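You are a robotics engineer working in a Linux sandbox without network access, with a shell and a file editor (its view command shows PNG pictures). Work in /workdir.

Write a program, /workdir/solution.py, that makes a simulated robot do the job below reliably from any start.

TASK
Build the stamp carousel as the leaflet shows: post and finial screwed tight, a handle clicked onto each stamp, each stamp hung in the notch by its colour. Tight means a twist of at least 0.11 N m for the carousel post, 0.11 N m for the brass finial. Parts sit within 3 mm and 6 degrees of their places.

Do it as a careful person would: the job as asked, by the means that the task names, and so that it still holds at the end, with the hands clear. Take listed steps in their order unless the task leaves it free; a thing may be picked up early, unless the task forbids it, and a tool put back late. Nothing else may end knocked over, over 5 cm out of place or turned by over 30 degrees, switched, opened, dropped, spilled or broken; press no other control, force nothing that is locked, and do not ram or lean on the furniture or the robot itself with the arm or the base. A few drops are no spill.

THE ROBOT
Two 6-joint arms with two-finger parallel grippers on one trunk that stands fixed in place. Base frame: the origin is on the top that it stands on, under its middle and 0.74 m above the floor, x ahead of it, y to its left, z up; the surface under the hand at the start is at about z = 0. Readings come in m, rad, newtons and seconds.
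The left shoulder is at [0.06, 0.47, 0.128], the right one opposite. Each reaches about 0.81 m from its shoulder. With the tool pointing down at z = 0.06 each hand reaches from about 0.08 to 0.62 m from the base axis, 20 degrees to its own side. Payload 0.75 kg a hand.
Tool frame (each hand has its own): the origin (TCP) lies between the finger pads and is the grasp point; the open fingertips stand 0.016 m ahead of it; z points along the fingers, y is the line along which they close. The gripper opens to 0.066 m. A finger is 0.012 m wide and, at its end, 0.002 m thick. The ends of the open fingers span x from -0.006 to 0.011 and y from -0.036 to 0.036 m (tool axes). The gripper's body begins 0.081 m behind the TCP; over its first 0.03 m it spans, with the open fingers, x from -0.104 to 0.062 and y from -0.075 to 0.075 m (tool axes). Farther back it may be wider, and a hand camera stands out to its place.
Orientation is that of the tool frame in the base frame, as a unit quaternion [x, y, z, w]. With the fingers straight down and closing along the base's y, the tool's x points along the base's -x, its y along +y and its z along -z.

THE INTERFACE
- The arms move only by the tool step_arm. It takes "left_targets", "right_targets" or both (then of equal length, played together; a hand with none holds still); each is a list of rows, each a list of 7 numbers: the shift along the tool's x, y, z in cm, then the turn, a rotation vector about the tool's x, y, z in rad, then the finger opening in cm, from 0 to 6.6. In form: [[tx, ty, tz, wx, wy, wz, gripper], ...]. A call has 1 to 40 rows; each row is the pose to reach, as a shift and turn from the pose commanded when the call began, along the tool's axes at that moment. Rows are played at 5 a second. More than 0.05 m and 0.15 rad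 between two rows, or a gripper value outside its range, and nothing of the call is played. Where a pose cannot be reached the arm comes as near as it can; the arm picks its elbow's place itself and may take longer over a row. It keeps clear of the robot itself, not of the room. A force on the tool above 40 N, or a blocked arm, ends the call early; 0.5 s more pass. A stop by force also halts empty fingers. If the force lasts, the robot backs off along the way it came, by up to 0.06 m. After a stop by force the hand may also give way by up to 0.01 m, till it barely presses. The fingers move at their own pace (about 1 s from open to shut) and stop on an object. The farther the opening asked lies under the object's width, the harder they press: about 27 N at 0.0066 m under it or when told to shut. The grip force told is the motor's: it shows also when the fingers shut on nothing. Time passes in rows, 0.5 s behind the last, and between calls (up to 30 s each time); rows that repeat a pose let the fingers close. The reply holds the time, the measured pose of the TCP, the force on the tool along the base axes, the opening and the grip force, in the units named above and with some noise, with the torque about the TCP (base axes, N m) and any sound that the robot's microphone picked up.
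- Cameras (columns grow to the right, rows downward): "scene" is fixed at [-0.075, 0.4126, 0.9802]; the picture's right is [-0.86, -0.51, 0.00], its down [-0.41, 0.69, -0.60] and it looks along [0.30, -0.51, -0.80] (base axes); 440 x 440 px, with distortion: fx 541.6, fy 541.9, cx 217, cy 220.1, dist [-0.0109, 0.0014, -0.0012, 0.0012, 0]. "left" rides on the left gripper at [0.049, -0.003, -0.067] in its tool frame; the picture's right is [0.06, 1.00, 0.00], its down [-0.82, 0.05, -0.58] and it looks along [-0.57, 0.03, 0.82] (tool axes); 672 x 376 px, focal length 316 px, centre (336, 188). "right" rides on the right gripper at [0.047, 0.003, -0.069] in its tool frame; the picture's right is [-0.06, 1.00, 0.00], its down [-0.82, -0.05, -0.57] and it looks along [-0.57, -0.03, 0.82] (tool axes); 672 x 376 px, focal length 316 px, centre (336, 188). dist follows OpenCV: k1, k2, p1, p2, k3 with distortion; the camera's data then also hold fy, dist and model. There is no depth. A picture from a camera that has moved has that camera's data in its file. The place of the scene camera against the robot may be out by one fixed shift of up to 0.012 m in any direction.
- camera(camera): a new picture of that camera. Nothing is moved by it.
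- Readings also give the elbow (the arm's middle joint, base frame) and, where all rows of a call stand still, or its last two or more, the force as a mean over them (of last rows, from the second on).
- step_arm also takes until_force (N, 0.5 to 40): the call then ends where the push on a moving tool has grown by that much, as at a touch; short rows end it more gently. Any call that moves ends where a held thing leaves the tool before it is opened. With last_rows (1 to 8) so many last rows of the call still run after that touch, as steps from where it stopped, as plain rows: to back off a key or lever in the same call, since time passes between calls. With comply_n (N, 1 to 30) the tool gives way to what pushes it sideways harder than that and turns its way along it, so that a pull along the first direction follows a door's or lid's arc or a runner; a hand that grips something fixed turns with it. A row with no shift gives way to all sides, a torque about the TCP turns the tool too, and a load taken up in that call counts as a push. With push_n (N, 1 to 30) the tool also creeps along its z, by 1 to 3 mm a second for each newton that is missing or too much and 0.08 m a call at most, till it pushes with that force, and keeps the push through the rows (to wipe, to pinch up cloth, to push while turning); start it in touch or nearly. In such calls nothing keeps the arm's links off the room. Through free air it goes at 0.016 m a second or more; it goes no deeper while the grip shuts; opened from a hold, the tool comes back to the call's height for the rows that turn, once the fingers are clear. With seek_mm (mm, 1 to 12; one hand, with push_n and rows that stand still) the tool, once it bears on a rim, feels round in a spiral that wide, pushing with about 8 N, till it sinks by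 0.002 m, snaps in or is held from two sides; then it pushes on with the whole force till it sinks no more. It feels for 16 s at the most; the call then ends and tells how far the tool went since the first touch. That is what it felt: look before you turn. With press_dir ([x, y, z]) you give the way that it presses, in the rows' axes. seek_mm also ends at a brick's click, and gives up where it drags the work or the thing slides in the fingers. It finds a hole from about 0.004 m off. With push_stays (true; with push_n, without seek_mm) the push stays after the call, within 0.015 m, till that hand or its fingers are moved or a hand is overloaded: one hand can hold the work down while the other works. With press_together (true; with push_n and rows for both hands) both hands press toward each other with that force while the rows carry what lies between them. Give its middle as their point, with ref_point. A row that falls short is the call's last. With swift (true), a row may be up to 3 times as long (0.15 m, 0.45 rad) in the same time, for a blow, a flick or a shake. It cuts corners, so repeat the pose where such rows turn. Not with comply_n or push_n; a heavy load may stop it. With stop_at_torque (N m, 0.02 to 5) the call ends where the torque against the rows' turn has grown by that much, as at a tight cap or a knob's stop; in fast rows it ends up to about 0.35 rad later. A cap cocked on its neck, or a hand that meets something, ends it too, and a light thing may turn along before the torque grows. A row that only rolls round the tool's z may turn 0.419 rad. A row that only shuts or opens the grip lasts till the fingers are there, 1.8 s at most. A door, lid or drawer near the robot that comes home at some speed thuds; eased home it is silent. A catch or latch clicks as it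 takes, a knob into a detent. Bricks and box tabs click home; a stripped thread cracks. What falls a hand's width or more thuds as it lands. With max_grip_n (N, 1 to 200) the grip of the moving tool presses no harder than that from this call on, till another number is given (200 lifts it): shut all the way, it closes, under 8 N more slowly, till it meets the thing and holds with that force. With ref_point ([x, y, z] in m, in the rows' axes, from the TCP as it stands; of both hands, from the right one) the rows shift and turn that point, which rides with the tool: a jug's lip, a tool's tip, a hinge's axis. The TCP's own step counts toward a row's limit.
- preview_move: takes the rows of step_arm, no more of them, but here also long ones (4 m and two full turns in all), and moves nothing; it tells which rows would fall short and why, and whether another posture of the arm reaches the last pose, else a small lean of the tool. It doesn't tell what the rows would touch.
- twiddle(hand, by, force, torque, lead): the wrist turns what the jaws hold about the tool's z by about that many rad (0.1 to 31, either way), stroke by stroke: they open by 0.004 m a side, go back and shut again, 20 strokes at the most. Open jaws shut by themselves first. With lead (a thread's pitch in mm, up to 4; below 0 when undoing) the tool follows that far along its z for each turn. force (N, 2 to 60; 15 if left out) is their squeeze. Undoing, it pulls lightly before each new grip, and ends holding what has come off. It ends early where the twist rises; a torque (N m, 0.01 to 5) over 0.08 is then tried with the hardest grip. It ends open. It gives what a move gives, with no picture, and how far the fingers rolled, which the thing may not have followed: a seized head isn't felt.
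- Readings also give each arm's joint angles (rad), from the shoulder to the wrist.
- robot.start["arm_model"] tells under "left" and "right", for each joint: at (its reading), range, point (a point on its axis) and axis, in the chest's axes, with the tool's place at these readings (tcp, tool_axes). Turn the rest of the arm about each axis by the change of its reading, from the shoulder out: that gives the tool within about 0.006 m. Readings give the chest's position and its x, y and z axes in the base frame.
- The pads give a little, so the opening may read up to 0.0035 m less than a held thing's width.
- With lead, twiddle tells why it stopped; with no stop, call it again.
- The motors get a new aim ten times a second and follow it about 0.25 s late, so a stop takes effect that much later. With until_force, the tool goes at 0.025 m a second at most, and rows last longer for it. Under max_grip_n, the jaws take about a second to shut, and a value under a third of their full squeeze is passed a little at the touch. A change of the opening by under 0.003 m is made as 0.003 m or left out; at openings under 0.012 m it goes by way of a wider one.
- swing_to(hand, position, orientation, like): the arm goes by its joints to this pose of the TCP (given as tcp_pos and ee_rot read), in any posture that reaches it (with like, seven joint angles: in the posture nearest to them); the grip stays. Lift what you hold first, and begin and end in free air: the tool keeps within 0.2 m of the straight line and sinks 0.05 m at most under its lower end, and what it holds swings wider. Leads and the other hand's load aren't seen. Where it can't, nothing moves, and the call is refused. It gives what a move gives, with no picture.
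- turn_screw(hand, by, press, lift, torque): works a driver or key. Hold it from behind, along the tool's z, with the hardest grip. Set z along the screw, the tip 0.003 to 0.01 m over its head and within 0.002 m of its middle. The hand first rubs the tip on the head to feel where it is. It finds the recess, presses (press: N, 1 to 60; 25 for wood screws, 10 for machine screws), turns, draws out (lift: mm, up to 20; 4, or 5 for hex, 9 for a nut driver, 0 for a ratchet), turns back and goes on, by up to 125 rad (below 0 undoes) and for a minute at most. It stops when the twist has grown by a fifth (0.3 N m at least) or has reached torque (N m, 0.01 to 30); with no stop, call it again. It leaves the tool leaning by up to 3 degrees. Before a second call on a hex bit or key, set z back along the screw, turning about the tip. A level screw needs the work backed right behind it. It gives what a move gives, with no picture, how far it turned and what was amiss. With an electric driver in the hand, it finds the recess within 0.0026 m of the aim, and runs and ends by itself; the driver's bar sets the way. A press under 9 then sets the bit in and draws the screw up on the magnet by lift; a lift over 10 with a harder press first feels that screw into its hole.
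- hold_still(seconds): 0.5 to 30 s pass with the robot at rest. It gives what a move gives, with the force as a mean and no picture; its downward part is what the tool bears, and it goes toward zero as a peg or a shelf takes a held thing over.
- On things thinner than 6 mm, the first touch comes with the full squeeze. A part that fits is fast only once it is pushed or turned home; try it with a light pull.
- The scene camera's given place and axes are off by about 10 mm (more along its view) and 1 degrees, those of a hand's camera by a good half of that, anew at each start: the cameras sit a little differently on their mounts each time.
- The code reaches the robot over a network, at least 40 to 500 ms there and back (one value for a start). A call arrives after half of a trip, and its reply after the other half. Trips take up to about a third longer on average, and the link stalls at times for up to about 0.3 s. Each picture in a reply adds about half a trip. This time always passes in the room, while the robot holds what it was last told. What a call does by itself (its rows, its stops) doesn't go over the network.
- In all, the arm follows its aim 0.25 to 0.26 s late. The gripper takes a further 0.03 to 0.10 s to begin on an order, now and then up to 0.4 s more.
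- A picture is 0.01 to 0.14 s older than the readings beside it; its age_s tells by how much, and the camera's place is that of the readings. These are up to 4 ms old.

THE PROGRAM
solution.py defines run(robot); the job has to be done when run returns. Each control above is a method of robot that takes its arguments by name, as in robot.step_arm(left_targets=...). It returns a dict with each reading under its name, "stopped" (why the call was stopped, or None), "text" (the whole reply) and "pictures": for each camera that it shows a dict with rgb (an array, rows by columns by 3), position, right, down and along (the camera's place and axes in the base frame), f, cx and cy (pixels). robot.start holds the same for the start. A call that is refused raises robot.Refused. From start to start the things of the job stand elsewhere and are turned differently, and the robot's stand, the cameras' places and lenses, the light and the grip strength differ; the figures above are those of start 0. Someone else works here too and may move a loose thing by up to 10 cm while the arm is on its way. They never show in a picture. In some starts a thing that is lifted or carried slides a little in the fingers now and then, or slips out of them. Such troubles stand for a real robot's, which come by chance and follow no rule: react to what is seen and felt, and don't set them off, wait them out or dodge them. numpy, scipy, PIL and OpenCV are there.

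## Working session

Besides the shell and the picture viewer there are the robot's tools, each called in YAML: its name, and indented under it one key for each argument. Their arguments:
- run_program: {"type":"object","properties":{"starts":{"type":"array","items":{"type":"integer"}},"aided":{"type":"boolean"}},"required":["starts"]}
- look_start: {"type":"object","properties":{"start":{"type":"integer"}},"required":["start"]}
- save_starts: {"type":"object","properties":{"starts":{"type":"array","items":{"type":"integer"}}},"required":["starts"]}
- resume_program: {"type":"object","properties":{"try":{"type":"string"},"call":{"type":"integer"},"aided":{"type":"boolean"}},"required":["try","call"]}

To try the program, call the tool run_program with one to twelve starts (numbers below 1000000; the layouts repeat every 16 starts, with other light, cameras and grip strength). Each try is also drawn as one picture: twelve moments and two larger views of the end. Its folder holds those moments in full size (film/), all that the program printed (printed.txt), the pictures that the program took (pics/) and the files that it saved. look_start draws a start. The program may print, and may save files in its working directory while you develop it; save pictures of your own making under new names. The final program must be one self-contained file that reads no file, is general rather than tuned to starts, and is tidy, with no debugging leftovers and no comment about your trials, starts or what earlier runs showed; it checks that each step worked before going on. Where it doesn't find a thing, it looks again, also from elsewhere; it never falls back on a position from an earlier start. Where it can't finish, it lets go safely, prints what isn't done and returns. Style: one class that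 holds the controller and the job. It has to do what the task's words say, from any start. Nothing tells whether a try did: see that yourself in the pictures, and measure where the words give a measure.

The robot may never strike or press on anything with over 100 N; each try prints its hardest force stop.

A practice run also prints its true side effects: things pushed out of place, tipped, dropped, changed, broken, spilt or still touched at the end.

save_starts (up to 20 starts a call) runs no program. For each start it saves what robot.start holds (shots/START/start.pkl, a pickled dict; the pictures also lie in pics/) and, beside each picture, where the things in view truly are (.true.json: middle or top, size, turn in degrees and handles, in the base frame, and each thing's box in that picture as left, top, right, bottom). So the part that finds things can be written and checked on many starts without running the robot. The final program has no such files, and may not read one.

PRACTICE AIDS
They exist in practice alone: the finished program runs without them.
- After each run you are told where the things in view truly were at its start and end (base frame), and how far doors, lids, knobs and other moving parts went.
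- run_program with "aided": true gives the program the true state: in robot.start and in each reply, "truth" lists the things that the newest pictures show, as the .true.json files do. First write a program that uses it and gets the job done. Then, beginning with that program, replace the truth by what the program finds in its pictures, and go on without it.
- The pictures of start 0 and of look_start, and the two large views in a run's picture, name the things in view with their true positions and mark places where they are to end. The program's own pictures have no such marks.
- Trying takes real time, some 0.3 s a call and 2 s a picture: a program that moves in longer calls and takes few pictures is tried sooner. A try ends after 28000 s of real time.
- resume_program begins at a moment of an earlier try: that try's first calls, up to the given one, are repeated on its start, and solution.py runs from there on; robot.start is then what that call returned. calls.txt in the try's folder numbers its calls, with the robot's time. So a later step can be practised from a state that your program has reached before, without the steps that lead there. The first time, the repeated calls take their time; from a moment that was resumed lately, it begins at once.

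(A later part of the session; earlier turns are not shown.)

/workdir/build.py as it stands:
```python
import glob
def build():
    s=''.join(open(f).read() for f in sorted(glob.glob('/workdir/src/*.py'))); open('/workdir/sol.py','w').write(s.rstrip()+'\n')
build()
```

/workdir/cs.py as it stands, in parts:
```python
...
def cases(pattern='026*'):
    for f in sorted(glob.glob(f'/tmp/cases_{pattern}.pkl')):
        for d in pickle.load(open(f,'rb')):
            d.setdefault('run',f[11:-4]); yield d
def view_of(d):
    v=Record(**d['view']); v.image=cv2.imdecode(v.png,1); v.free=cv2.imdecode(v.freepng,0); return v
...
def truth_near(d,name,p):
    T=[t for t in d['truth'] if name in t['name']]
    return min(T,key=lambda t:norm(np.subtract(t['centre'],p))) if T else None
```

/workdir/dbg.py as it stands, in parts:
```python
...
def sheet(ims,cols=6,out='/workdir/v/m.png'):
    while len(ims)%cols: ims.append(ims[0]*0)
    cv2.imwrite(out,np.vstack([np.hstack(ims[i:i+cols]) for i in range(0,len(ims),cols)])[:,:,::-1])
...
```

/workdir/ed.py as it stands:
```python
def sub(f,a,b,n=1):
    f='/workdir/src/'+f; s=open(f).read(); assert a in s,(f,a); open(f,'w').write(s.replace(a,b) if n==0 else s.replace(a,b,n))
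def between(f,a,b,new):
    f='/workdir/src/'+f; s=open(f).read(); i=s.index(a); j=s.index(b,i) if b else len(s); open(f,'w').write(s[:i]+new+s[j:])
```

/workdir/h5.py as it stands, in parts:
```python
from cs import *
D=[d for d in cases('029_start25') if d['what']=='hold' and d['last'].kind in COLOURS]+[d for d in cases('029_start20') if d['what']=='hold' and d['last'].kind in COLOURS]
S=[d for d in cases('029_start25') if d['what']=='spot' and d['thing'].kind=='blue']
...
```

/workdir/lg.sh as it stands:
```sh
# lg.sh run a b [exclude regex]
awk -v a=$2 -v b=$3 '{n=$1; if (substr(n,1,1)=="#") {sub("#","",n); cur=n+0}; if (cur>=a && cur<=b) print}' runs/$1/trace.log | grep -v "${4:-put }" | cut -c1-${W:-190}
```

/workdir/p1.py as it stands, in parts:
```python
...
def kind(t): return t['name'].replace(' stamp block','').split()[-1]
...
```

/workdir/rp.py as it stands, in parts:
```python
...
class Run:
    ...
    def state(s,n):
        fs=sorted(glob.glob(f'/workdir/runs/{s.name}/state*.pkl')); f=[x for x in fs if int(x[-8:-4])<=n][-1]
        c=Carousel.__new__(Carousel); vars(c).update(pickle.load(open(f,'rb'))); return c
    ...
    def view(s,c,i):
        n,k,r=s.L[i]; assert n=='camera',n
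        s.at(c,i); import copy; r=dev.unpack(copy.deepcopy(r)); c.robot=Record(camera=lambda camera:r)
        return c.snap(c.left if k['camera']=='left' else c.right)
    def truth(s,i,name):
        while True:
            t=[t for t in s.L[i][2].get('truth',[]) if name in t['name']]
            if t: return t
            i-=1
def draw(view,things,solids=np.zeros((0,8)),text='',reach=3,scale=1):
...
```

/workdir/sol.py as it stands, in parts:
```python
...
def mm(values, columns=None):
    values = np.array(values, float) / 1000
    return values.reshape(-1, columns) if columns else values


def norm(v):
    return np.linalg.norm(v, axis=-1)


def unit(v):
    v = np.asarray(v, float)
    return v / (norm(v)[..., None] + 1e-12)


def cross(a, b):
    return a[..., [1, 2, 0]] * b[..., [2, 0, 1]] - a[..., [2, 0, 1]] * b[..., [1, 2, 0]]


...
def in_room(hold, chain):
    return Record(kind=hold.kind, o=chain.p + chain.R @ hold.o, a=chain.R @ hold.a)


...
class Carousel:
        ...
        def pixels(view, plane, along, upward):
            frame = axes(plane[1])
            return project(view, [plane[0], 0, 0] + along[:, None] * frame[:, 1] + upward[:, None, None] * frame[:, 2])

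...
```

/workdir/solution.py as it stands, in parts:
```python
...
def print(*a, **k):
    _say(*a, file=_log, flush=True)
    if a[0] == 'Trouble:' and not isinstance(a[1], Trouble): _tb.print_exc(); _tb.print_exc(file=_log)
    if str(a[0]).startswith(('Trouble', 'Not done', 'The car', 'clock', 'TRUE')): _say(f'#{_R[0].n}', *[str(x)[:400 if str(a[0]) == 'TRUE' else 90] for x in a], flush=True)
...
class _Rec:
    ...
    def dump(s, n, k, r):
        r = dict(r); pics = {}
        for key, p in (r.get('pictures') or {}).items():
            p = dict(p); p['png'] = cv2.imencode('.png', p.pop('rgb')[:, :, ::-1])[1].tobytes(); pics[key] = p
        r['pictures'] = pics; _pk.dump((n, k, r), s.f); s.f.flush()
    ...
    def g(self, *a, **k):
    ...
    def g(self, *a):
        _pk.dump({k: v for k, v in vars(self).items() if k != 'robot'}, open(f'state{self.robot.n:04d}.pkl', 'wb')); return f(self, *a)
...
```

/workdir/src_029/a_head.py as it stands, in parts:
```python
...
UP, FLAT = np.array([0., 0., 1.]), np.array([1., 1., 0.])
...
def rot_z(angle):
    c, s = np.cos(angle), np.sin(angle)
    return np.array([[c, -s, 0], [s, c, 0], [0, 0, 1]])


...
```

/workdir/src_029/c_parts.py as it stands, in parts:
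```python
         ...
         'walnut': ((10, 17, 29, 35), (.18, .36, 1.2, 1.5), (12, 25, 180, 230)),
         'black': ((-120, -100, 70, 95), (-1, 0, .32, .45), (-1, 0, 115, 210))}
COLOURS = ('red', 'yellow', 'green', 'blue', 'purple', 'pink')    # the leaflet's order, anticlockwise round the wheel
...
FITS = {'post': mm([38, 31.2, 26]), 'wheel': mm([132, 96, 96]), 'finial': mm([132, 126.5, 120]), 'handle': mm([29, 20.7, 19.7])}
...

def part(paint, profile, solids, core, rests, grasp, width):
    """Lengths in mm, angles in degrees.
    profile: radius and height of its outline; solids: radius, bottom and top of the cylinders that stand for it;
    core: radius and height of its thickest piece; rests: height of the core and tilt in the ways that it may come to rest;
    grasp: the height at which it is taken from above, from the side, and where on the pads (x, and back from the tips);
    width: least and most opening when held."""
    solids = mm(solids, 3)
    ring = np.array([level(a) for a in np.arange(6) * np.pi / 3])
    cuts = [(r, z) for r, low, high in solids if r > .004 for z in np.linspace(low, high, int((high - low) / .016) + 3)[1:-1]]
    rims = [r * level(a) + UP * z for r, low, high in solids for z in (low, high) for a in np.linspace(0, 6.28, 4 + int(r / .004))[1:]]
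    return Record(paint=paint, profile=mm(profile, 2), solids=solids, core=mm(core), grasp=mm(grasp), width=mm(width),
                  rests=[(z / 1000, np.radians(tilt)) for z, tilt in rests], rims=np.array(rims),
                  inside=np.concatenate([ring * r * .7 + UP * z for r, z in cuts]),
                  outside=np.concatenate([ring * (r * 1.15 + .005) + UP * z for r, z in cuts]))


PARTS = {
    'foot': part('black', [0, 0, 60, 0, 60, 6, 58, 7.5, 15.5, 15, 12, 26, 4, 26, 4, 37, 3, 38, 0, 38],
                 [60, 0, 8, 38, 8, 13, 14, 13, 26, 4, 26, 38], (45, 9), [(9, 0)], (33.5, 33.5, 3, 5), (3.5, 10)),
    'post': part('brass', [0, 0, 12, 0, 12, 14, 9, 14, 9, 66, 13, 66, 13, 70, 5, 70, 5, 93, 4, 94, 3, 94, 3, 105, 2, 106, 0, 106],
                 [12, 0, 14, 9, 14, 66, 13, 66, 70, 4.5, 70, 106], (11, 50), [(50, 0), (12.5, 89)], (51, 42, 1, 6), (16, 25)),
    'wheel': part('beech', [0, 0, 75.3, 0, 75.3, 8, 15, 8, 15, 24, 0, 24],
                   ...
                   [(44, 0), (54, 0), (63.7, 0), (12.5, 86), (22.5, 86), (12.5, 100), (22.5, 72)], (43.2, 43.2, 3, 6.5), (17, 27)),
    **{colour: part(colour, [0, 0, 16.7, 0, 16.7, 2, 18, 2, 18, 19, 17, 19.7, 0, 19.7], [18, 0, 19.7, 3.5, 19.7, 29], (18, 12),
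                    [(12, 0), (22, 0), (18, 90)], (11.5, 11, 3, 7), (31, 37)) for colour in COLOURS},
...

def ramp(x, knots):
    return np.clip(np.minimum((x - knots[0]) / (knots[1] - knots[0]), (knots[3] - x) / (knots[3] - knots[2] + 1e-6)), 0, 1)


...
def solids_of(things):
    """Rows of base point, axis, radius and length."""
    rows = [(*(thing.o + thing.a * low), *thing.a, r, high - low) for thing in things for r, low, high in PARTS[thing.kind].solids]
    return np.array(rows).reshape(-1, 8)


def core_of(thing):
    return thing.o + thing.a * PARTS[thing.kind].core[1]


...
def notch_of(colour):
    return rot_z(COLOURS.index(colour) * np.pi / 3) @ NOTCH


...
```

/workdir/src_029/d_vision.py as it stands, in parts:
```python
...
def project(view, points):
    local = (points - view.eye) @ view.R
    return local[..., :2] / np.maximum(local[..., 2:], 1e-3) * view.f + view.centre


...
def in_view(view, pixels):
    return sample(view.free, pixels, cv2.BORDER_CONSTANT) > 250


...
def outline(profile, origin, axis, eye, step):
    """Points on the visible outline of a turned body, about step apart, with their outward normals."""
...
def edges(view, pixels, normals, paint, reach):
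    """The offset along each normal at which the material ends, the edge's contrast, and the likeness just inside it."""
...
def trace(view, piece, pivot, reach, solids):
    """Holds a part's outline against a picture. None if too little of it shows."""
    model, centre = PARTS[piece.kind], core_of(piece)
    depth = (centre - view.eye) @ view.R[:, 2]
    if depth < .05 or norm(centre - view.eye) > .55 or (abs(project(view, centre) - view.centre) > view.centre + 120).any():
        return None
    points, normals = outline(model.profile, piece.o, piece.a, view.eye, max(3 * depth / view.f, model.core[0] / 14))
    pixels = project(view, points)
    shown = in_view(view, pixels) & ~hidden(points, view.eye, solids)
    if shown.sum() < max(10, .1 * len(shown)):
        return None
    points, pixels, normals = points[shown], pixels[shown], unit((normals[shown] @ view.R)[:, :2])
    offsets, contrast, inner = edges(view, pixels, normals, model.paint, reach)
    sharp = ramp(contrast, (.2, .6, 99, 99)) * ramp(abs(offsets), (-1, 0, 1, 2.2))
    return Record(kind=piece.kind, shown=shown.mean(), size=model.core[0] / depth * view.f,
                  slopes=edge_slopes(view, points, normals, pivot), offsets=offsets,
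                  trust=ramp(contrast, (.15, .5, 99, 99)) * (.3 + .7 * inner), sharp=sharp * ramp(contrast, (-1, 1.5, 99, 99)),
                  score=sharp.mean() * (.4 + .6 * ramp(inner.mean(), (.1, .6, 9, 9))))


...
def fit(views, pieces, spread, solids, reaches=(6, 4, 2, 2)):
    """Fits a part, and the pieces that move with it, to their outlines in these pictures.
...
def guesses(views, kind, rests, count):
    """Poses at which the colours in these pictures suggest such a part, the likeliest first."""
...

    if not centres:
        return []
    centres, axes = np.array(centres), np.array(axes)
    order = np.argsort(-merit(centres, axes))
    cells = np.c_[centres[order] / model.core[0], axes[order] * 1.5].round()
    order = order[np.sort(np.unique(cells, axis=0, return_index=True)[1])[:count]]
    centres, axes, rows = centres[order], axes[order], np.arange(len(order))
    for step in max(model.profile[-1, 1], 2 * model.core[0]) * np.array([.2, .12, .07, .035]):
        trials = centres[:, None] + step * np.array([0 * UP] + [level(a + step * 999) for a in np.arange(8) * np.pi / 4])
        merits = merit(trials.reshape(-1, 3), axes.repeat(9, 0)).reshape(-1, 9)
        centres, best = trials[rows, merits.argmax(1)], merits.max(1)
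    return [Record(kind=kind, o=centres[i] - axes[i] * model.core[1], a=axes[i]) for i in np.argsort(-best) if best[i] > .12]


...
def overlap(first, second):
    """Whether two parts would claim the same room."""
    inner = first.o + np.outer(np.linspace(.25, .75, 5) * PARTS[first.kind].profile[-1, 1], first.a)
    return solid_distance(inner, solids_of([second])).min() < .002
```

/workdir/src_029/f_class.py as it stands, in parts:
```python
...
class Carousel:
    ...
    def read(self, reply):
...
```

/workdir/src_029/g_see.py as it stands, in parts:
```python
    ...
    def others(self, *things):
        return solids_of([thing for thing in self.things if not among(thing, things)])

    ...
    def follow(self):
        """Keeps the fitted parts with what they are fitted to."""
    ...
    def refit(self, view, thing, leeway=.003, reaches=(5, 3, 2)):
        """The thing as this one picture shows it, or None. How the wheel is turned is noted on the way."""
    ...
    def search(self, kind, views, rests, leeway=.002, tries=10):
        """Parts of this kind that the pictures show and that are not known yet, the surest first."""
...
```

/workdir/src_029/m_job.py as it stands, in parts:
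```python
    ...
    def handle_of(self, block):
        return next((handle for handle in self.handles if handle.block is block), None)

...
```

View /workdir/v/m.png

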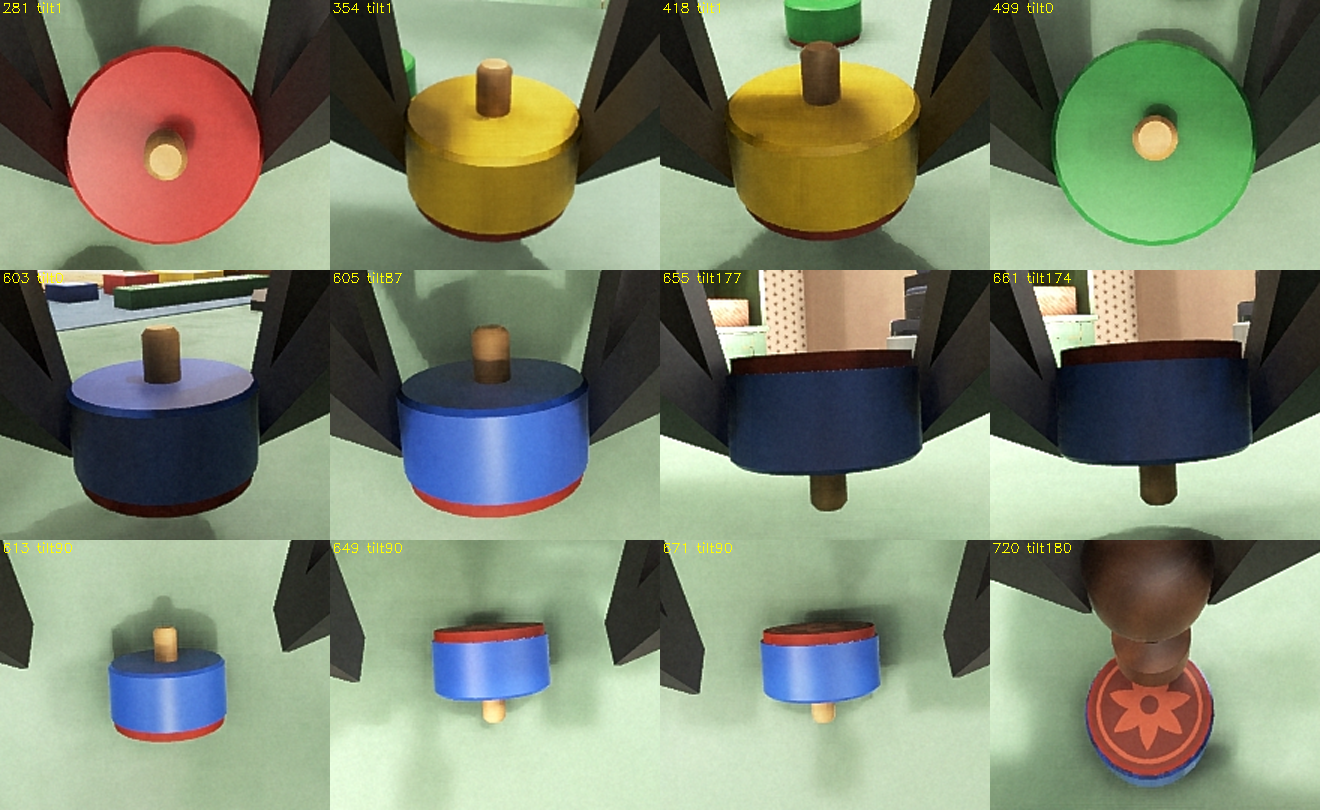

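```bash
cd /workdir && export OMP_NUM_THREADS=1 OPENBLAS_NUM_THREADS=1; cat > /tmp/e.py <<'E'
from ed import *
f='src/c_parts.py'
sub(f,"""         'black': (""","""         'rubber': ((-14, -6, 14, 22), (.3, .55, 9, 9), (10, 20, 999, 999)),
         'black': (""")
sub(f,"def part(paint, profile, solids, core, rests, grasp, width):","def part(paint, profile, solids, core, rests, grasp, width, trim=()):")
sub(f,'''    width: least and most opening when held."""''','''    width: least and most opening when held; trim: other materials, each with the heights between which it lies."""''')
sub(f,"""                  rests=[(z / 1000""","""                  trim=trim, length=max(high for r, _, high in solids if r > .004),
                  rests=[(z / 1000""")
between(f,"    **{colour: part(colour,","    'rim':","""    **{colour: part(colour, [0, 0, 16.9, 0, 16.9, 3, 18, 3, 18, 19, 17, 19.7, 3.3, 19.7, 3.3, 28, 2.3, 29, 0, 29],
                    [18, 0, 19.7, 3.5, 19.7, 29], (18, 12), [(12, 0), (22, 0), (18, 90), (16, 145), (17, 180)], (11.5, 11, 3, 7), (31, 37),
                    [('rubber', -1, 2.9), ('beech', 19.8, 30)]) for colour in COLOURS},
""")
between(f,"    'rim':","\n\ndef ramp","""    **{kind: Record(paint=paint, profile=mm(profile, 2), solids=mm(solids, 3), core=mm(core), trim=()) for kind, paint, profile, solids, core in [
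        ('rim', 'beech', [0, 0, 75.3, 0, 75.3, 8, 0, 8], [], (55, 4)), ('hub', 'beech', [0, 6, 15, 6, 15, 24, 0, 24], [15, 6, 24], (15, 6)),
        *((colour + ' dot', colour, [0, -.01, 8, -.01, 8, 0, 0, 0], [], (8, 0)) for colour in COLOURS)]}}
""")
f='src/d_vision.py'
sub(f,"""    offsets, contrast, inner = edges(view, pixels, normals, model.paint, reach)
""","""    paints, heights = np.full(len(points), model.paint, object), (points - piece.o) @ piece.a * 1000
    for paint, low, high in model.trim:
        paints[(low < heights) & (heights < high)] = paint
    offsets, contrast, inner = measured = np.zeros((3, len(points)))
    for paint in set(paints):
        measured[:, paints == paint] = edges(view, pixels[paints == paint], normals[paints == paint], paint, reach)
""")
sub(f,"max(model.profile[-1, 1], 2 * model.core[0])","max(model.length, 2 * model.core[0])")
sub(f,"PARTS[first.kind].profile[-1, 1]","PARTS[first.kind].length")
E
PYTHONPATH=. python3 /tmp/e.py; python3 build.py; cat > h6.py <<'E'
from cs import *
import sol
D=[d for d in cases('02[79]*') if d['what']=='hold' and d['last'].kind in COLOURS]
pickle.dump(D,open('/tmp/blockholds.pkl','wb'))
ims=[]; RES=[]
for d in D:
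    v=view_of(d); t=truth_near(d,d['last'].kind,v.chain.p); e=in_room(d['first'],v.chain); frame=np.kron(np.eye(2),v.chain.R)
    if d['run']=='029_start25' and d['n']>600:
        if d['n']>650 and d['n']<700: e=Record(kind=e.kind,o=e.o+e.a*.021,a=-e.a)
        elif d['n']==605: e=in_room(first603,v.chain)
        else: first603=d['first']
    f=fit([v],[e],frame*np.square([.002,.001,.002,.03,.04,.03])@frame.T,solids_of([]),(12,7,4,2,2))
    print(d['run'],d['n'],e.kind,f'sharp {f.sharp.mean():.2f} score {f.score:.2f} n {len(f.sharp)}',(f.o+f.a*.0145-t['centre'])*1e3,round(np.degrees(np.arccos(f.a[2]))),t.get('tilt'))
    u=project(v,core_of(f)).round().astype(int); u=np.clip(u,[110,90],[672-110,376-90]); im=draw(v,[f],scale=2)[::-1,::-1]
    ims.append(cv2.resize(im[2*u[1]-180:2*u[1]+180,2*u[0]-220:2*u[0]+220][::-1,::-1],None,fx=.75,fy=.75,interpolation=cv2.INTER_AREA))
    P,N=outline(PARTS[e.kind].profile,f.o,f.a,v.eye,.002); px=project(v,P); n=unit((N@v.R)[:,:2]); ok=in_view(v,px); z=(P-f.o)@f.a*1e3; r=norm(cross(P-f.o,f.a))*1e3
    for zz,rr,p,q,pp in zip(z[ok],r[ok],px[ok],n[ok],P[ok]):
        o,c,i=edges(v,p[None],q[None],'rubber' if zz<2.9 else 'beech' if zz>19.8 else e.kind,4); RES.append((zz,rr,o[0]*((pp-v.eye)@v.R[:,2])/v.f*1e3,c[0],i[0],abs(N[ok][0]@f.a)))
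RES=np.array(RES)
for a,b in((-1,.01),(.01,2.99),(2.99,3.01),(3.01,18.99),(18.99,19.01),(19.01,19.71),(19.71,27.9),(27.9,28.5),(28.5,30)):
    k=(RES[:,0]>a)&(RES[:,0]<=b); print(a,b,k.sum(),np.percentile(RES[k,2],[25,50,75]).round(2)*10 if k.any() else '',RES[k,4].mean().round(2) if k.any() else '')
sheet(ims[-16:],4)
E
python3 h6.py
```

```text
027_start0 446 yellow sharp 0.99 score 0.99 n 86 [ 4.3 -1.7 -1.1] 1 0Traceback (most recent call last):
  File "/tmp/e.py", line 3, in <module>
    sub(f,"""         'black': (""","""         'rubber': ((-14, -6, 14, 22), (.3, .55, 9, 9), (10, 20, 999, 999)),
    ~~~^^^^^^^^^^^^^^^^^^^^^^^^^^^^^^^^^^^^^^^^^^^^^^^^^^^^^^^^^^^^^^^^^^^^^^^^^^^^^^^^^^^^^^^^^^^^^^^^^^^^^^^^^^^^
             'black': (""")
             ^^^^^^^^^^^^^^
  File "/workdir/ed.py", line 2, in sub
    f='/workdir/src/'+f; s=open(f).read(); assert a in s,(f,a); open(f,'w').write(s.replace(a,b) if n==0 else s.replace(a,b,n))
                           ~~~~^^^
FileNotFoundError: [Errno 2] No such file or directory: '/workdir/src/src/c_parts.py'
Traceback (most recent call last):
  File "/workdir/h6.py", line 18, in <module>
    o,c,i=edges(v,p[None],q[None],'rubber' if zz<2.9 else 'beech' if zz>19.8 else e.kind,4); RES.append((zz,rr,o[0]*((pp-v.eye)@v.R[:,2])/v.f*1e3,c[0],i[0],abs(N[ok][0]@f.a)))
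          ~~~~~^^^^^^^^^^^^^^^^^^^^^^^^^^^^^^^^^^^^^^^^^^^^^^^^^^^^^^^^^^^^^^^^^^^^^^^^^^^^
  File "/workdir/sol.py", line 425, in edges
    like, tone = likeness(paint, rgb, 22), np.sqrt(rgb)
                 ~~~~~~~~^^^^^^^^^^^^^^^^
  File "/workdir/sol.py", line 266, in likeness
    hues, chromas, values = PAINT[paint]
                            ~~~~~^^^^^^^
KeyError: 'rubber'
```

```bash
cd /workdir && export OMP_NUM_THREADS=1 OPENBLAS_NUM_THREADS=1; sed -i "s#'src/#'#" /tmp/e.py; PYTHONPATH=. python3 /tmp/e.py && python3 build.py && python3 h6.py
```

```text
027_start0 446 yellow sharp 0.96 score 0.96 n 104 [ 4.3 -1.7 -1.1] 0 0
027_start0 975 purple sharp 0.87 score 0.88 n 99 [ 5.4 -0.5 -1.7] 1 0
027_start0 1118 pink sharp 0.93 score 0.93 n 99 [ 4.8 -1.5 -1.4] 1 0
027_start1 378 green sharp 0.81 score 0.84 n 104 [ 1.3  2.5 -1.9] 1 1
027_start1 380 green sharp 0.85 score 0.88 n 104 [ 1.6  2.6 -2.2] 2 2
027_start1 475 blue sharp 0.85 score 0.85 n 84 [ 2.4  1.3 -3.3] 1 1
027_start12 816 blue sharp 0.90 score 0.90 n 84 [ 1.7  0.6 -1.4] 0 0
027_start12 995 purple sharp 0.90 score 0.90 n 105 [ 2.7  0.8 -0.5] 1 0
027_start12 1068 pink sharp 0.93 score 0.96 n 106 [ 1.8  0.3 -0.2] 1 0
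027_start14 363 red sharp 0.90 score 0.90 n 109 [ 1.7 -0.7 -1.1] 3 0
027_start14 439 yellow sharp 0.91 score 0.88 n 120 [ 1.5  1.6 -1.2] 2 0
027_start14 640 green sharp 0.92 score 0.94 n 110 [ 2.3 -0.7 -1.4] 3 0
027_start14 779 blue sharp 0.96 score 0.96 n 104 [ 2.7  0.2 -0.5] 0 0
027_start15 42 green sharp 0.95 score 0.95 n 108 [-1.1 -1.5 -1.5] 2 0
029_start19 280 red sharp 0.89 score 0.89 n 98 [-3.4 -1.6 -1.1] 1 1
029_start19 377 yellow sharp 0.91 score 0.91 n 95 [-4.1 -1.4 -0.5] 1 0
029_start19 466 green sharp 0.95 score 0.96 n 123 [-4.6 -2.2 -0.8] 1 0
029_start20 403 red sharp 0.93 score 0.93 n 78 [12.5  0.6 -0.3] 1 0
029_start20 502 yellow sharp 0.98 score 0.98 n 128 [11.6  2.1 -0.5] 1 1
029_start20 969 pink sharp 0.98 score 0.98 n 107 [12.2  1.   0.4] 2 0
029_start21 263 red sharp 0.94 score 0.94 n 111 [-3.4  0.5 -0.1] 1 1
029_start21 265 red sharp 0.94 score 0.95 n 113 [-1.3 -0.6  0.7] 4 8
029_start21 350 yellow sharp 0.96 score 0.96 n 101 [-1.9  0.7 -0.6] 0 0
029_start21 448 green sharp 0.97 score 0.99 n 97 [-2.1 -0.1  0.7] 0 0
029_start23 430 red sharp 0.85 score 0.85 n 106 [-3.  -1.9 -2.9] 2 1
029_start23 432 red sharp 0.76 score 0.77 n 84 [-2.7 -1.9 -4.5] 0 26
029_start23 824 purple sharp 0.96 score 0.96 n 104 [-4.  -1.  -3.2] 1 1
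029_start25 281 red sharp 0.94 score 0.94 n 84 [-1.5  0.1 -1.7] 0 1
029_start25 354 yellow sharp 0.95 score 0.95 n 123 [-0.6 -2.4 -3.7] 0 1
029_start25 418 yellow sharp 0.95 score 0.95 n 122 [-1.5 -0.2  0.5] 1 1
029_start25 499 green sharp 0.87 score 0.87 n 77 [-1.  -0.7 -1.8] 0 0
029_start25 603 blue sharp 0.97 score 0.97 n 130 [-1.3 -1.2 -2. ] 1 0
029_start25 605 blue sharp 0.96 score 0.97 n 130 [-1.6  0.1 -0.6] 88 87
029_start25 655 blue sharp 0.91 score 0.91 n 91 [-3.6  0.5 -0. ] 177 177
029_start25 661 blue sharp 0.93 score 0.93 n 114 [-3.   0.6  0.3] 175 174
029_start25 663 blue sharp 0.93 score 0.93 n 114 [-1.3 -0.4 -2.5] 83 82
029_start25 677 blue sharp 0.78 score 0.78 n 99 [-2.9  0.8 -0.6] 178 178
029_start25 683 blue sharp 0.88 score 0.88 n 88 [-2.8  0.7  0.1] 178 178
029_start25 1470 pink sharp 0.94 score 0.94 n 79 [-1.  -0.3 -1.6] 1 0
029_start31 42 green sharp 0.94 score 0.96 n 109 [-0.6  1.1 -2.6] 2 0
029_start31 57 pink sharp 0.97 score 0.98 n 108 [ 0.4  0.7 -2.2] 1 0
029_start31 408 yellow sharp 0.85 score 0.86 n 86 [-1.1  0.5 -1.4] 1 0
029_start31 568 blue sharp 0.95 score 0.95 n 82 [ 0.5  1.  -2.3] 1 0
029_start31 669 purple sharp 0.95 score 0.95 n 106 [ 0.8  1.  -1.1] 1 0
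-1 0.01 357 [-0.6 -0.   0.6] 0.63
0.01 2.99 13 [4.3 4.6 4.9] 0.57
2.99 3.01 543 [-0.7 -0.2  0.2] 0.88
3.01 18.99 272 [-0.5  0.1  0.5] 0.97
18.99 19.01 998 [-0.8 -0.2  0.4] 0.94
19.01 19.71 203 [-0.5 -0.2  0.3] 0.88
19.71 27.9 312 [0.8 1.8 3.2] 0.64
27.9 28.5 231 [0.7 2.1 3.6] 0.78
28.5 30 43 [2.7 4.6 7.8] 0.79
```

```bash
cd /workdir && export OMP_NUM_THREADS=1 OPENBLAS_NUM_THREADS=1; cat > /tmp/e.py <<'E'
from ed import *
f='c_parts.py'
sub(f,"[0, 0, 16.9, 0, 16.9, 3, 18, 3, 18, 19, 17, 19.7, 3.3, 19.7, 3.3, 28, 2.3, 29, 0, 29]","[0, 0, 17, 0, 17, 3, 18, 3, 18, 19, 17, 19.7, 3.5, 19.7, 3.5, 28.3, 2.5, 29.4, 0, 29.4]")
E
PYTHONPATH=. python3 /tmp/e.py && python3 build.py; grep -n "review\|put blue\|forget blue" runs/029_start25/trace.log | cut -c1-110 | head -30; cat > h7.py <<'E'
from rp import *
import sys,time
R=Run('029_start25')
for a,b in ((615,648),(787,822),(953,990)):
    c=R.state(a+3); idx=[i for i in range(a,b+3) if R.L[i][0]=='camera'][:17]; views=[R.view(c,i) for i in idx]
    t=R.truth(idx[-3],'blue stamp')[0]; print(idx[0],idx[-1],t['centre'],t.get('tilt'),t['yaw'])
    blue=c.blocks[3]; blue.known=False; blue.spot=None
    for h in c.handles:
        if h.block is blue: h.block=None
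    for rests in (PARTS['blue'].rests[:1],PARTS['blue'].rests):
        t0=time.time(); print('  ',[(f.o*1e3,f.a*100,round(f.score,2),round(f.shown,1)) for f in c.search('blue',views,rests,tries=16)],round(time.time()-t0,1))
E
python3 h7.py
```

```text
8:  #34 t46 put blue[ 450.3  112.8    0. ] [450.3 112.8  -0. ] -> 
270:#376 t510 review 
437:        #600 t783 forget blue[   -0.    -0. -1000.]
446:        #610 t806 put blue[ 252.2 -276.    18. ]a[ 70.7 -70.7   0. ] [ 252.2 -276.    18. ] [ 707.1 -707.1
451:#615 t813 review 
452:  #647 t855 forget blue[ 252.2 -276.    18. ]a[ 70.7 -70.7   0. ]
459:  #647 t855 put blue[ 252.  -279.5   17.2]a[-69.9  71.2   7.1] [ 252.  -279.5   17.2] [-699.1  711.6   70.
467:        #652 t868 forget blue[   -0.    -0. -1000.]a[-70.2  71.    4.9]
479:        #668 t895 put blue[ 264.  -319.4   18. ]a[-70.7  70.7   0. ] [ 264.  -319.4   18. ] [-707.1  707.1
485:        #674 t902 forget blue[   -0.    -0. -1000.]a[-70.7  70.6   3.6]
495:        #691 t924 put blue[ 172.8 -226.6    0. ] [ 172.8 -226.6    0. ] [    0.     0.  1000.] -> 
584:#796 t1028 review 
585:  #830 t1078 put blue[ 167.3 -229.8    0. ] [ 167.3 -229.8    0.4] [  -0.6    0.9 1000. ] -> 
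586:  #830 t1078 put blue[ 165.9 -221.4    0. ] [ 165.9 -221.4    0.5] [  -0.1   -0.3 1000. ] -> 
713:#967 t1200 review 
714:  #1001 t1247 put blue[ 168.8 -224.6    0. ] [ 168.8 -224.6    1.1] [  -0.6    0.1 1000. ] -> 
715:  #1001 t1247 put blue[ 166.9 -213.7    0. ] [ 166.9 -213.7    0.7] [  -0.2   -0.2 1000. ] -> 
825:#1116 t1340 review 
826:  #1148 t1385 put blue[ 170.3 -222.6    0. ] [ 170.3 -222.6    1.1] [  -0.6    0.3 1000. ] -> 
898:#1218 t1448 review 
899:  #1252 t1496 put blue[ 166.8 -212.9    0. ] [ 166.8 -212.9    0.4] [   0.1   -0.2 1000. ] -> 
900:  #1252 t1496 put blue[ 169.  -207.7    0. ] [ 169.  -207.7    0.7] [  -0.2   -0.1 1000. ] -> 
1010:#1367 t1585 review 
1011:  #1401 t1632 put blue[ 173.6 -213.8    0. ] [ 173.6 -213.8    0.5] [  -0.3    0.4 1000. ] -> 
1012:  #1401 t1632 put blue[ 169.7 -207.9    0. ] [ 169.7 -207.9    0.3] [    0.     0.  1000.] -> 
1013:  #1401 t1632 put blue[ 170.9 -203.     0. ] [ 170.9 -203.     0.7] [  -0.1   -0.2 1000. ] -> 
1040:    #1422 t1655 put blue[ 162.8 -206.9    0. ] [ 162.8 -206.9    1.1] [  -0.2   -0.6 1000. ] -> 
1113:        #1511 t1771 put blue[ 156.2 -202.     0. ] [ 156.2 -202.     2.7] [  -2.1    0.7 1000. ] -> 
1220:    #1631 t1933 put blue[ 169.3 -202.3    0. ] [ 169.3 -202.3    0.3] [  -1.    1. 1000.] -> 
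1221:#1631 t1933 review 
618 649 [0.249, -0.275, 0.018] 90 -135.0
   [] 0.2
   [(array([ 238. , -265. ,   18.1]), array([ 70.1, -71.2,   2.5]), np.float64(0.89), np.float64(3.1))] 0.4
789 824 [0.172, -0.225, 0.014] 147 -46.0
   [] 0.1
   [(array([ 173.3, -231.7,   24. ]), array([-43.7,  60.8, -66.3]), np.float64(0.67), np.float64(2.1))] 0.5
955 991 [0.172, -0.218, 0.015] 180 -44.0
   [] 0.3
   [] 0.9
```

```bash
cd /workdir && export OMP_NUM_THREADS=1 OPENBLAS_NUM_THREADS=1; cat > h7.py <<'E'
from rp import *
import sys,time
R=Run('029_start25'); ims=[]
for a,b in ((796,830),(967,1001),(1116,1148)):
    c=R.state(a+3); idx=[i for i in range(a,b+1) if R.L[i][0]=='camera'][:17]; views=[R.view(c,i) for i in idx]
    t=R.truth(idx[-3],'blue stamp')[0]; print(idx[0],idx[-1],t['centre'],t.get('tilt'),t['yaw'])
    blue=c.blocks[3]; blue.known=False; blue.spot=None
    for h in c.handles:
        if h.block is blue: h.block=None
    print([(core_of(g)*1e3,g.a*100) for g in guesses(views,'blue',PARTS['blue'].rests,80)[:6]])
    F=c.search('blue',views,PARTS['blue'].rests,tries=16); print('  ',[(core_of(f)*1e3,f.a*100,round(f.score,2),round(f.shown,1)) for f in F])
    p=np.array(t['centre']); near=sorted((v for v in views if in_view(v,project(v,p))),key=lambda v:norm(v.eye-p))[:6]
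    if t['tilt']>170: F=[fit(near,[Record(kind='blue',o=p*FLAT+UP*.0294,a=-UP)],[.01,.01,.002,.2,.2,.2],c.others(),(7,5,4,2,2))]; print(F[0].score,F[0].shown,F[0].o*1e3,F[0].a)
    for v in (near+near)[:4]:
        u=project(v,p).round().astype(int); u=np.clip(u,[40,40],[672-40,376-40]); im=draw(v,F[:1],scale=4)[::-1,::-1]
        ims.append(im[4*u[1]-160:4*u[1]+160,4*u[0]-160:4*u[0]+160][::-1,::-1].copy())
sheet(ims,4)
E
python3 h7.py
```

```text
796 830 [0.172, -0.225, 0.014] 147 -46.0
[(array([ 178.6, -224.8,   16. ]), array([ 53. ,  21.9, -81.9])), (array([ 177.5, -224.5,   16. ]), array([ 53. ,  21.9, -81.9])), (array([ 176.2, -229.3,   18. ]), array([-100.,    0.,    0.])), (array([ 180.8, -229.2,   18. ]), array([100.,   0.,   0.])), (array([ 177.9, -227.3,   18. ]), array([-100.,    0.,    0.])), (array([ 176.4, -223.2,   18. ]), array([-92.4, -38.3,   0. ]))]
   [(array([ 169.1, -226.2,   16.8]), array([-38.4,  27.8, -88.1]), np.float64(0.66), np.float64(1.8))]
967 1001 [0.172, -0.218, 0.015] 180 -44.0
[(array([ 174. , -217.6,   12. ]), array([  0.,   0., 100.])), (array([ 179.3, -209.6,   18. ]), array([70.7, 70.7,  0. ])), (array([ 177.8, -213.1,   18. ]), array([-92.4, -38.3,   0. ])), (array([ 178.7, -210. ,   18. ]), array([70.7, 70.7,  0. ])), (array([ 176.5, -212.7,   18. ]), array([-70.7, -70.7,   0. ])), (array([ 178.9, -218.1,   18. ]), array([-100.,    0.,    0.]))]
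   [(array([ 170.9, -218.9,   17. ]), array([-38.9,  21.2, -89.6]), np.float64(0.6), np.float64(5.2))]
0.9466766390598886 5.147635135135135 [ 170.2 -218.5   28.9] [ 0. -0. -1.]
1116 1148 [0.173, -0.216, 0.015] 180 -43.0
[(array([ 173.2, -216.9,   12. ]), array([  0.,   0., 100.])), (array([ 172.9, -216.2,   12. ]), array([  0.,   0., 100.])), (array([ 174.6, -215.4,   12. ]), array([  0.,   0., 100.])), (array([ 176.2, -214.7,   16. ]), array([-57.4,   0. , -81.9])), (array([ 176.1, -214.6,   16. ]), array([-40.6, -40.6, -81.9])), (array([ 174.2, -216.1,   16. ]), array([-53. , -21.9, -81.9]))]
   [(array([ 171.8, -215.4,   16.6]), array([ -2.4,   9.3, -99.5]), np.float64(0.97), np.float64(2.5))]
0.9710532499381194 2.5454545454545454 [ 172.  -216.5   28.5] [-0.   0.1 -1. ]
```

View /workdir/v/m.png

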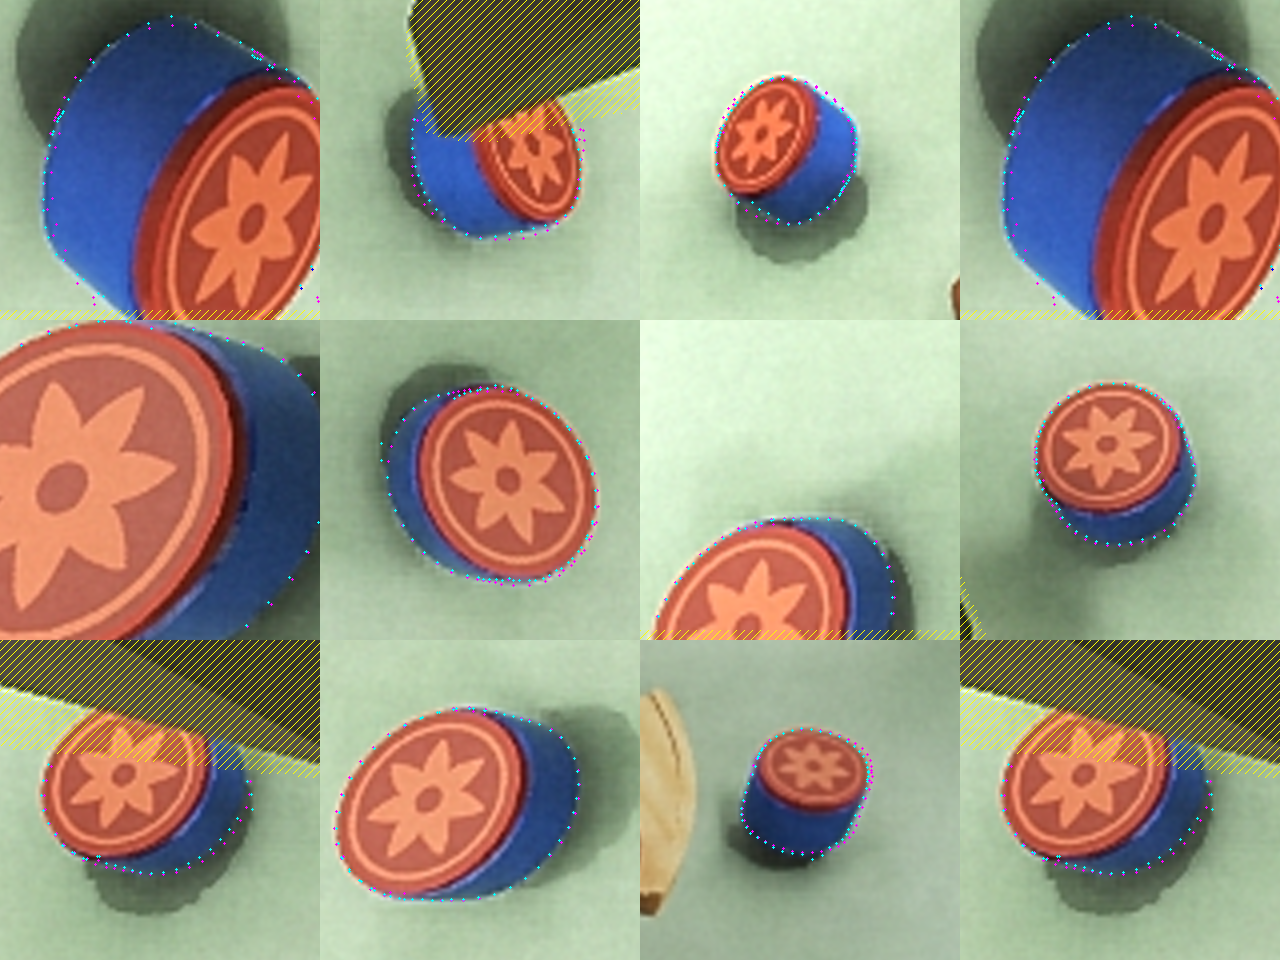

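```bash
cd /workdir && export OMP_NUM_THREADS=1 OPENBLAS_NUM_THREADS=1; W=200 bash lg.sh 029_start25 340 376 "put \|press"; W=200 bash lg.sh 029_start23 215 300 "put \|press\|check_seat"; W=200 bash lg.sh 029_start23 420 440 "put \|press\|check_seat"
```

```text
    #340 t455 lower R 117.7 -> 0.3
    #343 t458 release R 40.0 -> handle[350.  -85.3  65.1]
      #344 t458 spot  wheel[ 298.5 -111.4   96. ] -> wheel[ 298.7 -110.5   96. ]s0.89/5.1
    #344 t458 check_notches  -> yaw 26.5 red:1[-1.2  0.1 -0. ]s0.94/0.8 TRUE red r56 t1 z-48 tilt1
#344 t458 add_stamp yellow[ 442.9  225.6    0. ]
  #344 t458 make_stamp yellow[ 442.9  225.6    0. ]
    #344 t458 relocate [yellow[ 442.9  225.6    0. ]]
      #344 t458 pick L yellow[ 442.9  225.6    0. ] lean-28 skew0 price0.0 c0.9 open50
        #347 t468 spot  yellow[ 442.7  224.9    0.1] -> yellow[442.6 224.4  -0.3]s0.97/0.7
        #349 t470 settle L [ 442.3  225.9   57.2]  1.5 2 -> [ 0.5 -0.3  0.2]
        #350 t472 settle L [ 442.3  225.9   20.4]  1.5 3 12.0 -> [ 1.1  0.3  0.2]
        #351 t473 forget yellow[   -0.    -0. -1000.]
      #352 t475 place_held L True
        #354 t481 measure_hold  -> yellow[130.5 -96.4  20.1]a[-3.9 -0.8 99.9] in hand [  2.4   0.2  10.3] w34.2 
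      #354 t481 place_held L False
      #354 t481 let_go L
        #371 t504 lower L 20.0 -> 6.1
        #374 t507 release L 50.0 -> yellow[ 173.4  109.2    5.8]a[ 15.8 -48.5  86. ]
Trouble: the yellow could not be set down as planned
#374 t507 free_hands 
#376 t510 review 
      #233 t292 lower R 20.0 -> 7.1
      #236 t296 release R 50.0 -> finial[204.6 -91.   10.9]a[-17.7 -44.6  87.7]
Trouble: the finial could not be set down as planned
#236 t296 free_hands 
#238 t299 review 
    #272 t348 forget finial[   -0.    -0. -1000.]
#272 t348 screw_on finial[ 331.2 -145.5  123.2]
  #273 t354 screw finial[ 331.2 -145.5  123.2]
    #276 t358 roll R -2790.0 -> q5 -2.74 tq 0.01 [ 330.  -146.7  185.5] F[1.6, 2.2, 0.9] w36.0
    #277 t358 spot  wheel[ 331.2 -145.5   96. ] -> wheel[ 330.8 -144.5   96. ]s0.97/5.9
    #279 t361 settle R [ 329.5 -145.3  140.5]  1.5 -> [-0.3 -0.8 -0. ]
    #282 t365 settle R [ 329.5 -145.3  142.5]  1.5 -> [ 0.2  1.1 -0.5]
Trouble: the fingers have missed the finial
#284 t367 free_hands 
#286 t370 review 
    #421 t566 spot  wheel[ 331.2 -145.5   96. ] -> wheel[ 331.4 -144.3   96.9]s0.92/6.9
  #421 t566 check_notches  -> yaw -155.4  TRUE 
#421 t566 add_stamp red[321.5 199.   -0. ]
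  #421 t566 make_stamp red[321.5 199.   -0. ]
    #421 t566 relocate [red[321.5 199.   -0. ]]
      #421 t566 pick L red[321.5 199.   -0. ] lean15 skew0 price0.0 c0.3 open50
        #424 t573 spot  red[321.6 199.   -0. ] -> red[321.6 199.1  -0.5]s1.00/1.0
        #425 t575 settle L [ 325.   195.2   58.4]  1.5 2 -> [ 0.6  0.3  0.3]
        #426 t576 settle L [ 325.   195.2   19.4]  1.5 3 12.0 -> [ 0.4  0.1 -0.1]
        #427 t578 forget red[   -0.    -0. -1000.]
      #428 t579 place_held L True
        #430 t585 measure_hold  -> red[206.4 -45.8  13.1]a[-21.4 -37.6  90.2] in hand [ 0.7 -0.  13.5] w34.2 
        #432 t587 measure_hold  -> red[206.3 -48.9  22.2] in hand [  0.6   0.1  13.6] w34.2 
        #433 t589 settle L [209.8 -41.9  24.4]  1.5 2 12.0 -> [-0.6 -0.2 -0.2]
        #434 t590 lower L 19.4 -> 4.2
        #437 t593 release L 50.0 -> red[204.  -51.1   2.2]
    #438 t593 relocate [handle[ 476.5   53.7   10.7],handle[ 416.4   53.7   10.6],handle[ 366.3  139.1   10.6]a[-33.6 -94.1   4.7],handle[ 451.   189.8    8.9]a[ 95.3 -28.8   9.2],handle[482.3 -82.5  
      #438 t593 pick R handle[ 416.4   53.7   10.6] lean-28 skew0 price0.0 c0.1 open40
```

```bash
cd /workdir && export OMP_NUM_THREADS=1 OPENBLAS_NUM_THREADS=1; W=200 bash lg.sh 029_start23 205 233 "put \|press\|check_seat"; W=200 bash lg.sh 029_start23 630 660 "put \|press\|check_seat"; cat /tmp/r1.txt /tmp/r2.txt | grep 029_; cat > h8.py <<'E'
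from rp import *
import re,sys
for st in (19,20,21,23,24,25,26,27,31):
    R=Run(f'029_start{st}')
    for a in [int(m) for m in re.findall(r'^#(\d+) t\d+ review',open(f'runs/029_start{st}/trace.log').read(),re.M)][:3]:
        c=R.state(a); idx=[i for i in range(a,a+36) if R.L[i][0]=='camera'][:17]; views=[R.view(c,i) for i in idx]
        def stat(th):
            F=[c.refit(v,th,.005,(8,5,3,2)) for v in views]; F=[f for f in F if f and f.shown>.4]; s=[f.score*(norm(f.moved[:3])<.008) for f in F]
            return f'{len(s)}:{max(s+[0])*100:.0f}/{np.median(s or [0])*100:.0f}'
        o=[]
        for th,base in zip(c.parts[1:4],c.parts):
            if base.done and not (th is c.post and c.wheel.done):
                k=th.known; th.known=False; o.append(f"{th.kind[:3]}{'+' if th.done else '-'}"+stat(Record(kind=th.kind,o=c.anchor.o*FLAT+UP*FITS[th.kind][1:].mean(),a=UP,block=None))); th.known=k
        if c.finial.done:
            for b in c.blocks:
                h=c.handle_of(b); on=h and h.seat is not None
                if h: h.known=False
                b.known=False
                o.append(f"{b.kind[:3]}{'+' if on else '-'}"+stat(Record(kind='handle',o=c.anchor.o*FLAT+rot_z(c.wheel_yaw)@notch_of(b.kind),a=UP,block=Record(kind=b.kind,done=True))))
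                c.follow()
        print(st,a,*o)
E
python3 h8.py
```

```text
  #205 t251 spot  wheel[ 331.2 -145.5   96. ] -> wheel[ 331.2 -143.5   96.3]s0.91/6.5
#205 t251 screw_on finial[  71.8 -179.9   -0. ]
  #205 t251 relocate [finial[  71.8 -179.9   -0. ]]
    #205 t251 pick R finial[  71.8 -179.9   -0. ] lean28 skew0 price0.0 c1.6 open39
      #207 t257 spot  finial[  71.4 -180.1   -0.1] -> finial[  71.3 -180.2   -0.4]s0.99/1.0
      #208 t259 settle R [  78.7 -178.9   55. ]  1.5 2 -> [-0.2 -0.9  0.7]
      #209 t260 settle R [  78.7 -178.9   15.8]  1.5 3 12.0 -> [-0.7  0.6 -0.9]
      #210 t262 forget finial[   -0.    -0. -1000.]
    #211 t263 place_held R True
    #211 t263 place_held R False
    #211 t263 let_go R
      #233 t292 lower R 20.0 -> 7.1
    #631 t841 release R 40.0 -> handle[346.4 -30.7  20.1]
  #631 t841 click handle[346.4 -30.7  19.7]
    #633 t842 spot  handle[346.9 -29.5  19.7] -> handle[347.7 -29.1  19.5]s0.73/1.0
    #635 t844 settle R [349.1 -26.8  95.7]  -> [ 0.3  0.5 -0.1]
    #637 t847 lower R 90.7 -> 1.2
      #640 TEXT heard: snap
  #642 t853 hang handle[346.9 -29.5  19.7]
    #642 t853 pick R handle[346.9 -29.5  19.7] lean0 skew0.0 price0.0 c0.0 open40
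      #644 t854 spot  handle[346.5 -29.8  19.8] -> handle[346.2 -30.2  19.6]s0.93/1.7
      #646 t856 settle R [347.6 -27.7 103.8]  1.5 2 -> [ 0.2  0.   0.6]
      #647 t858 settle R [347.6 -27.7  72.5]  1.5 3 12.0 -> [ 0.  -0.1 -0.3]
      #648 t859 forget handle[   -0.    -0. -1000.]
      #650 t861 measure_hold  -> handle[345.9 -31.1  46.8] in hand [ 2.4 -0.1  6.9] w23.1 
    #651 t867 slide_in handle[   -0.    -0. -1000.]
      #652 t867 measure_hold  -> handle[ 412.8 -200.    74.2] in hand [ 2.5 -0.   6.9] w23.1 
      #652 t867 spot  wheel[ 331.2 -145.5   96. ] -> wheel[ 330.3 -143.7   96.9]s0.92/3.5
Trouble: the wheel has been turned
#652 t867 free_hands 
  #653 t868 place_held R True
    #655 t874 measure_hold  -> handle[ 175.6 -213.8   40.3] in hand [ 2.5 -0.   6.9] w23.1 
    #656 t875 settle R [ 172.8 -213.7   72.8]  1.5 2 12.0 -> [ 0.3  1.  -0.7]
    #658 t877 lower R 67.8 -> 1.3
029_start25 1914 702
029_start19 945 234
029_start21 879 210
029_start24 809 210
029_start26 934 243
029_start20 1093 248
029_start23 1065 248
029_start31 887 214
029_start18 752 200
029_start22 771 203
029_start29 849 242
19 499 whe+7:92/85 fin+3:98/98 red+4:100/96 yel+5:100/98 gre-4:17/14 blu-5:14/10 pur-5:23/12 pin-4:12/10
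19 736 whe+6:88/84 fin+4:98/96 red+3:99/97 yel+4:100/97 gre+5:98/97 blu+4:100/99 pur-4:19/15 pin-5:19/10
20 108 pos+4:86/85 whe-5:13/10
20 144 pos+6:89/87 whe-5:14/6
20 178 pos+4:85/83 whe-5:14/8
21 537 whe+6:96/89 fin+3:99/99 red+4:99/97 yel+6:100/94 gre+4:100/98 blu-3:16/16 pur-7:18/14 pin-7:24/11
21 769 whe+6:95/84 fin+4:97/93 red+4:100/97 yel+3:100/91 gre+6:100/95 blu+5:100/99 pur+4:99/95 pin-6:19/13
23 238 whe+8:96/93 fin-3:65/42
23 286 whe+6:93/89 fin-4:46/36
23 662 whe+8:93/88 fin+4:98/96 red+2:97/97 yel+5:99/97 gre-0:0/0 blu-6:13/10 pur-7:28/23 pin-6:17/10
24 507 whe+6:95/88 fin+4:98/94 red+4:100/98 yel+4:94/86 gre+3:92/87 blu-3:21/7 pur-1:15/15 pin-3:13/13
25 376 whe+8:94/88 fin+4:98/86 red+6:100/98 yel-4:14/10 gre-6:17/11 blu-5:18/15 pur-3:13/10 pin-4:12/11
25 615 whe+5:91/83 fin+5:91/76 red+4:100/96 yel+7:100/94 gre+5:95/92 blu-5:14/9 pur-3:11/10 pin-3:16/14
25 796 whe+10:96/91 fin+4:99/95 red+5:98/95 yel+6:97/92 gre+4:96/88 blu-4:17/10 pur-5:14/12 pin-2:12/11
26 568 whe+6:96/89 fin+3:100/93 red+2:97/95 yel+4:100/96 gre+3:96/91 blu-3:33/27 pur-4:18/14 pin-4:18/13
27 117 pos+5:93/77 whe-5:11/7
31 185 whe+5:95/89 fin-3:25/24
31 685 whe+4:95/85 fin+2:100/99 red+3:100/99 yel+5:100/95 gre+3:95/89 blu+3:95/93 pur-0:0/0 pin-1:11/11
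```

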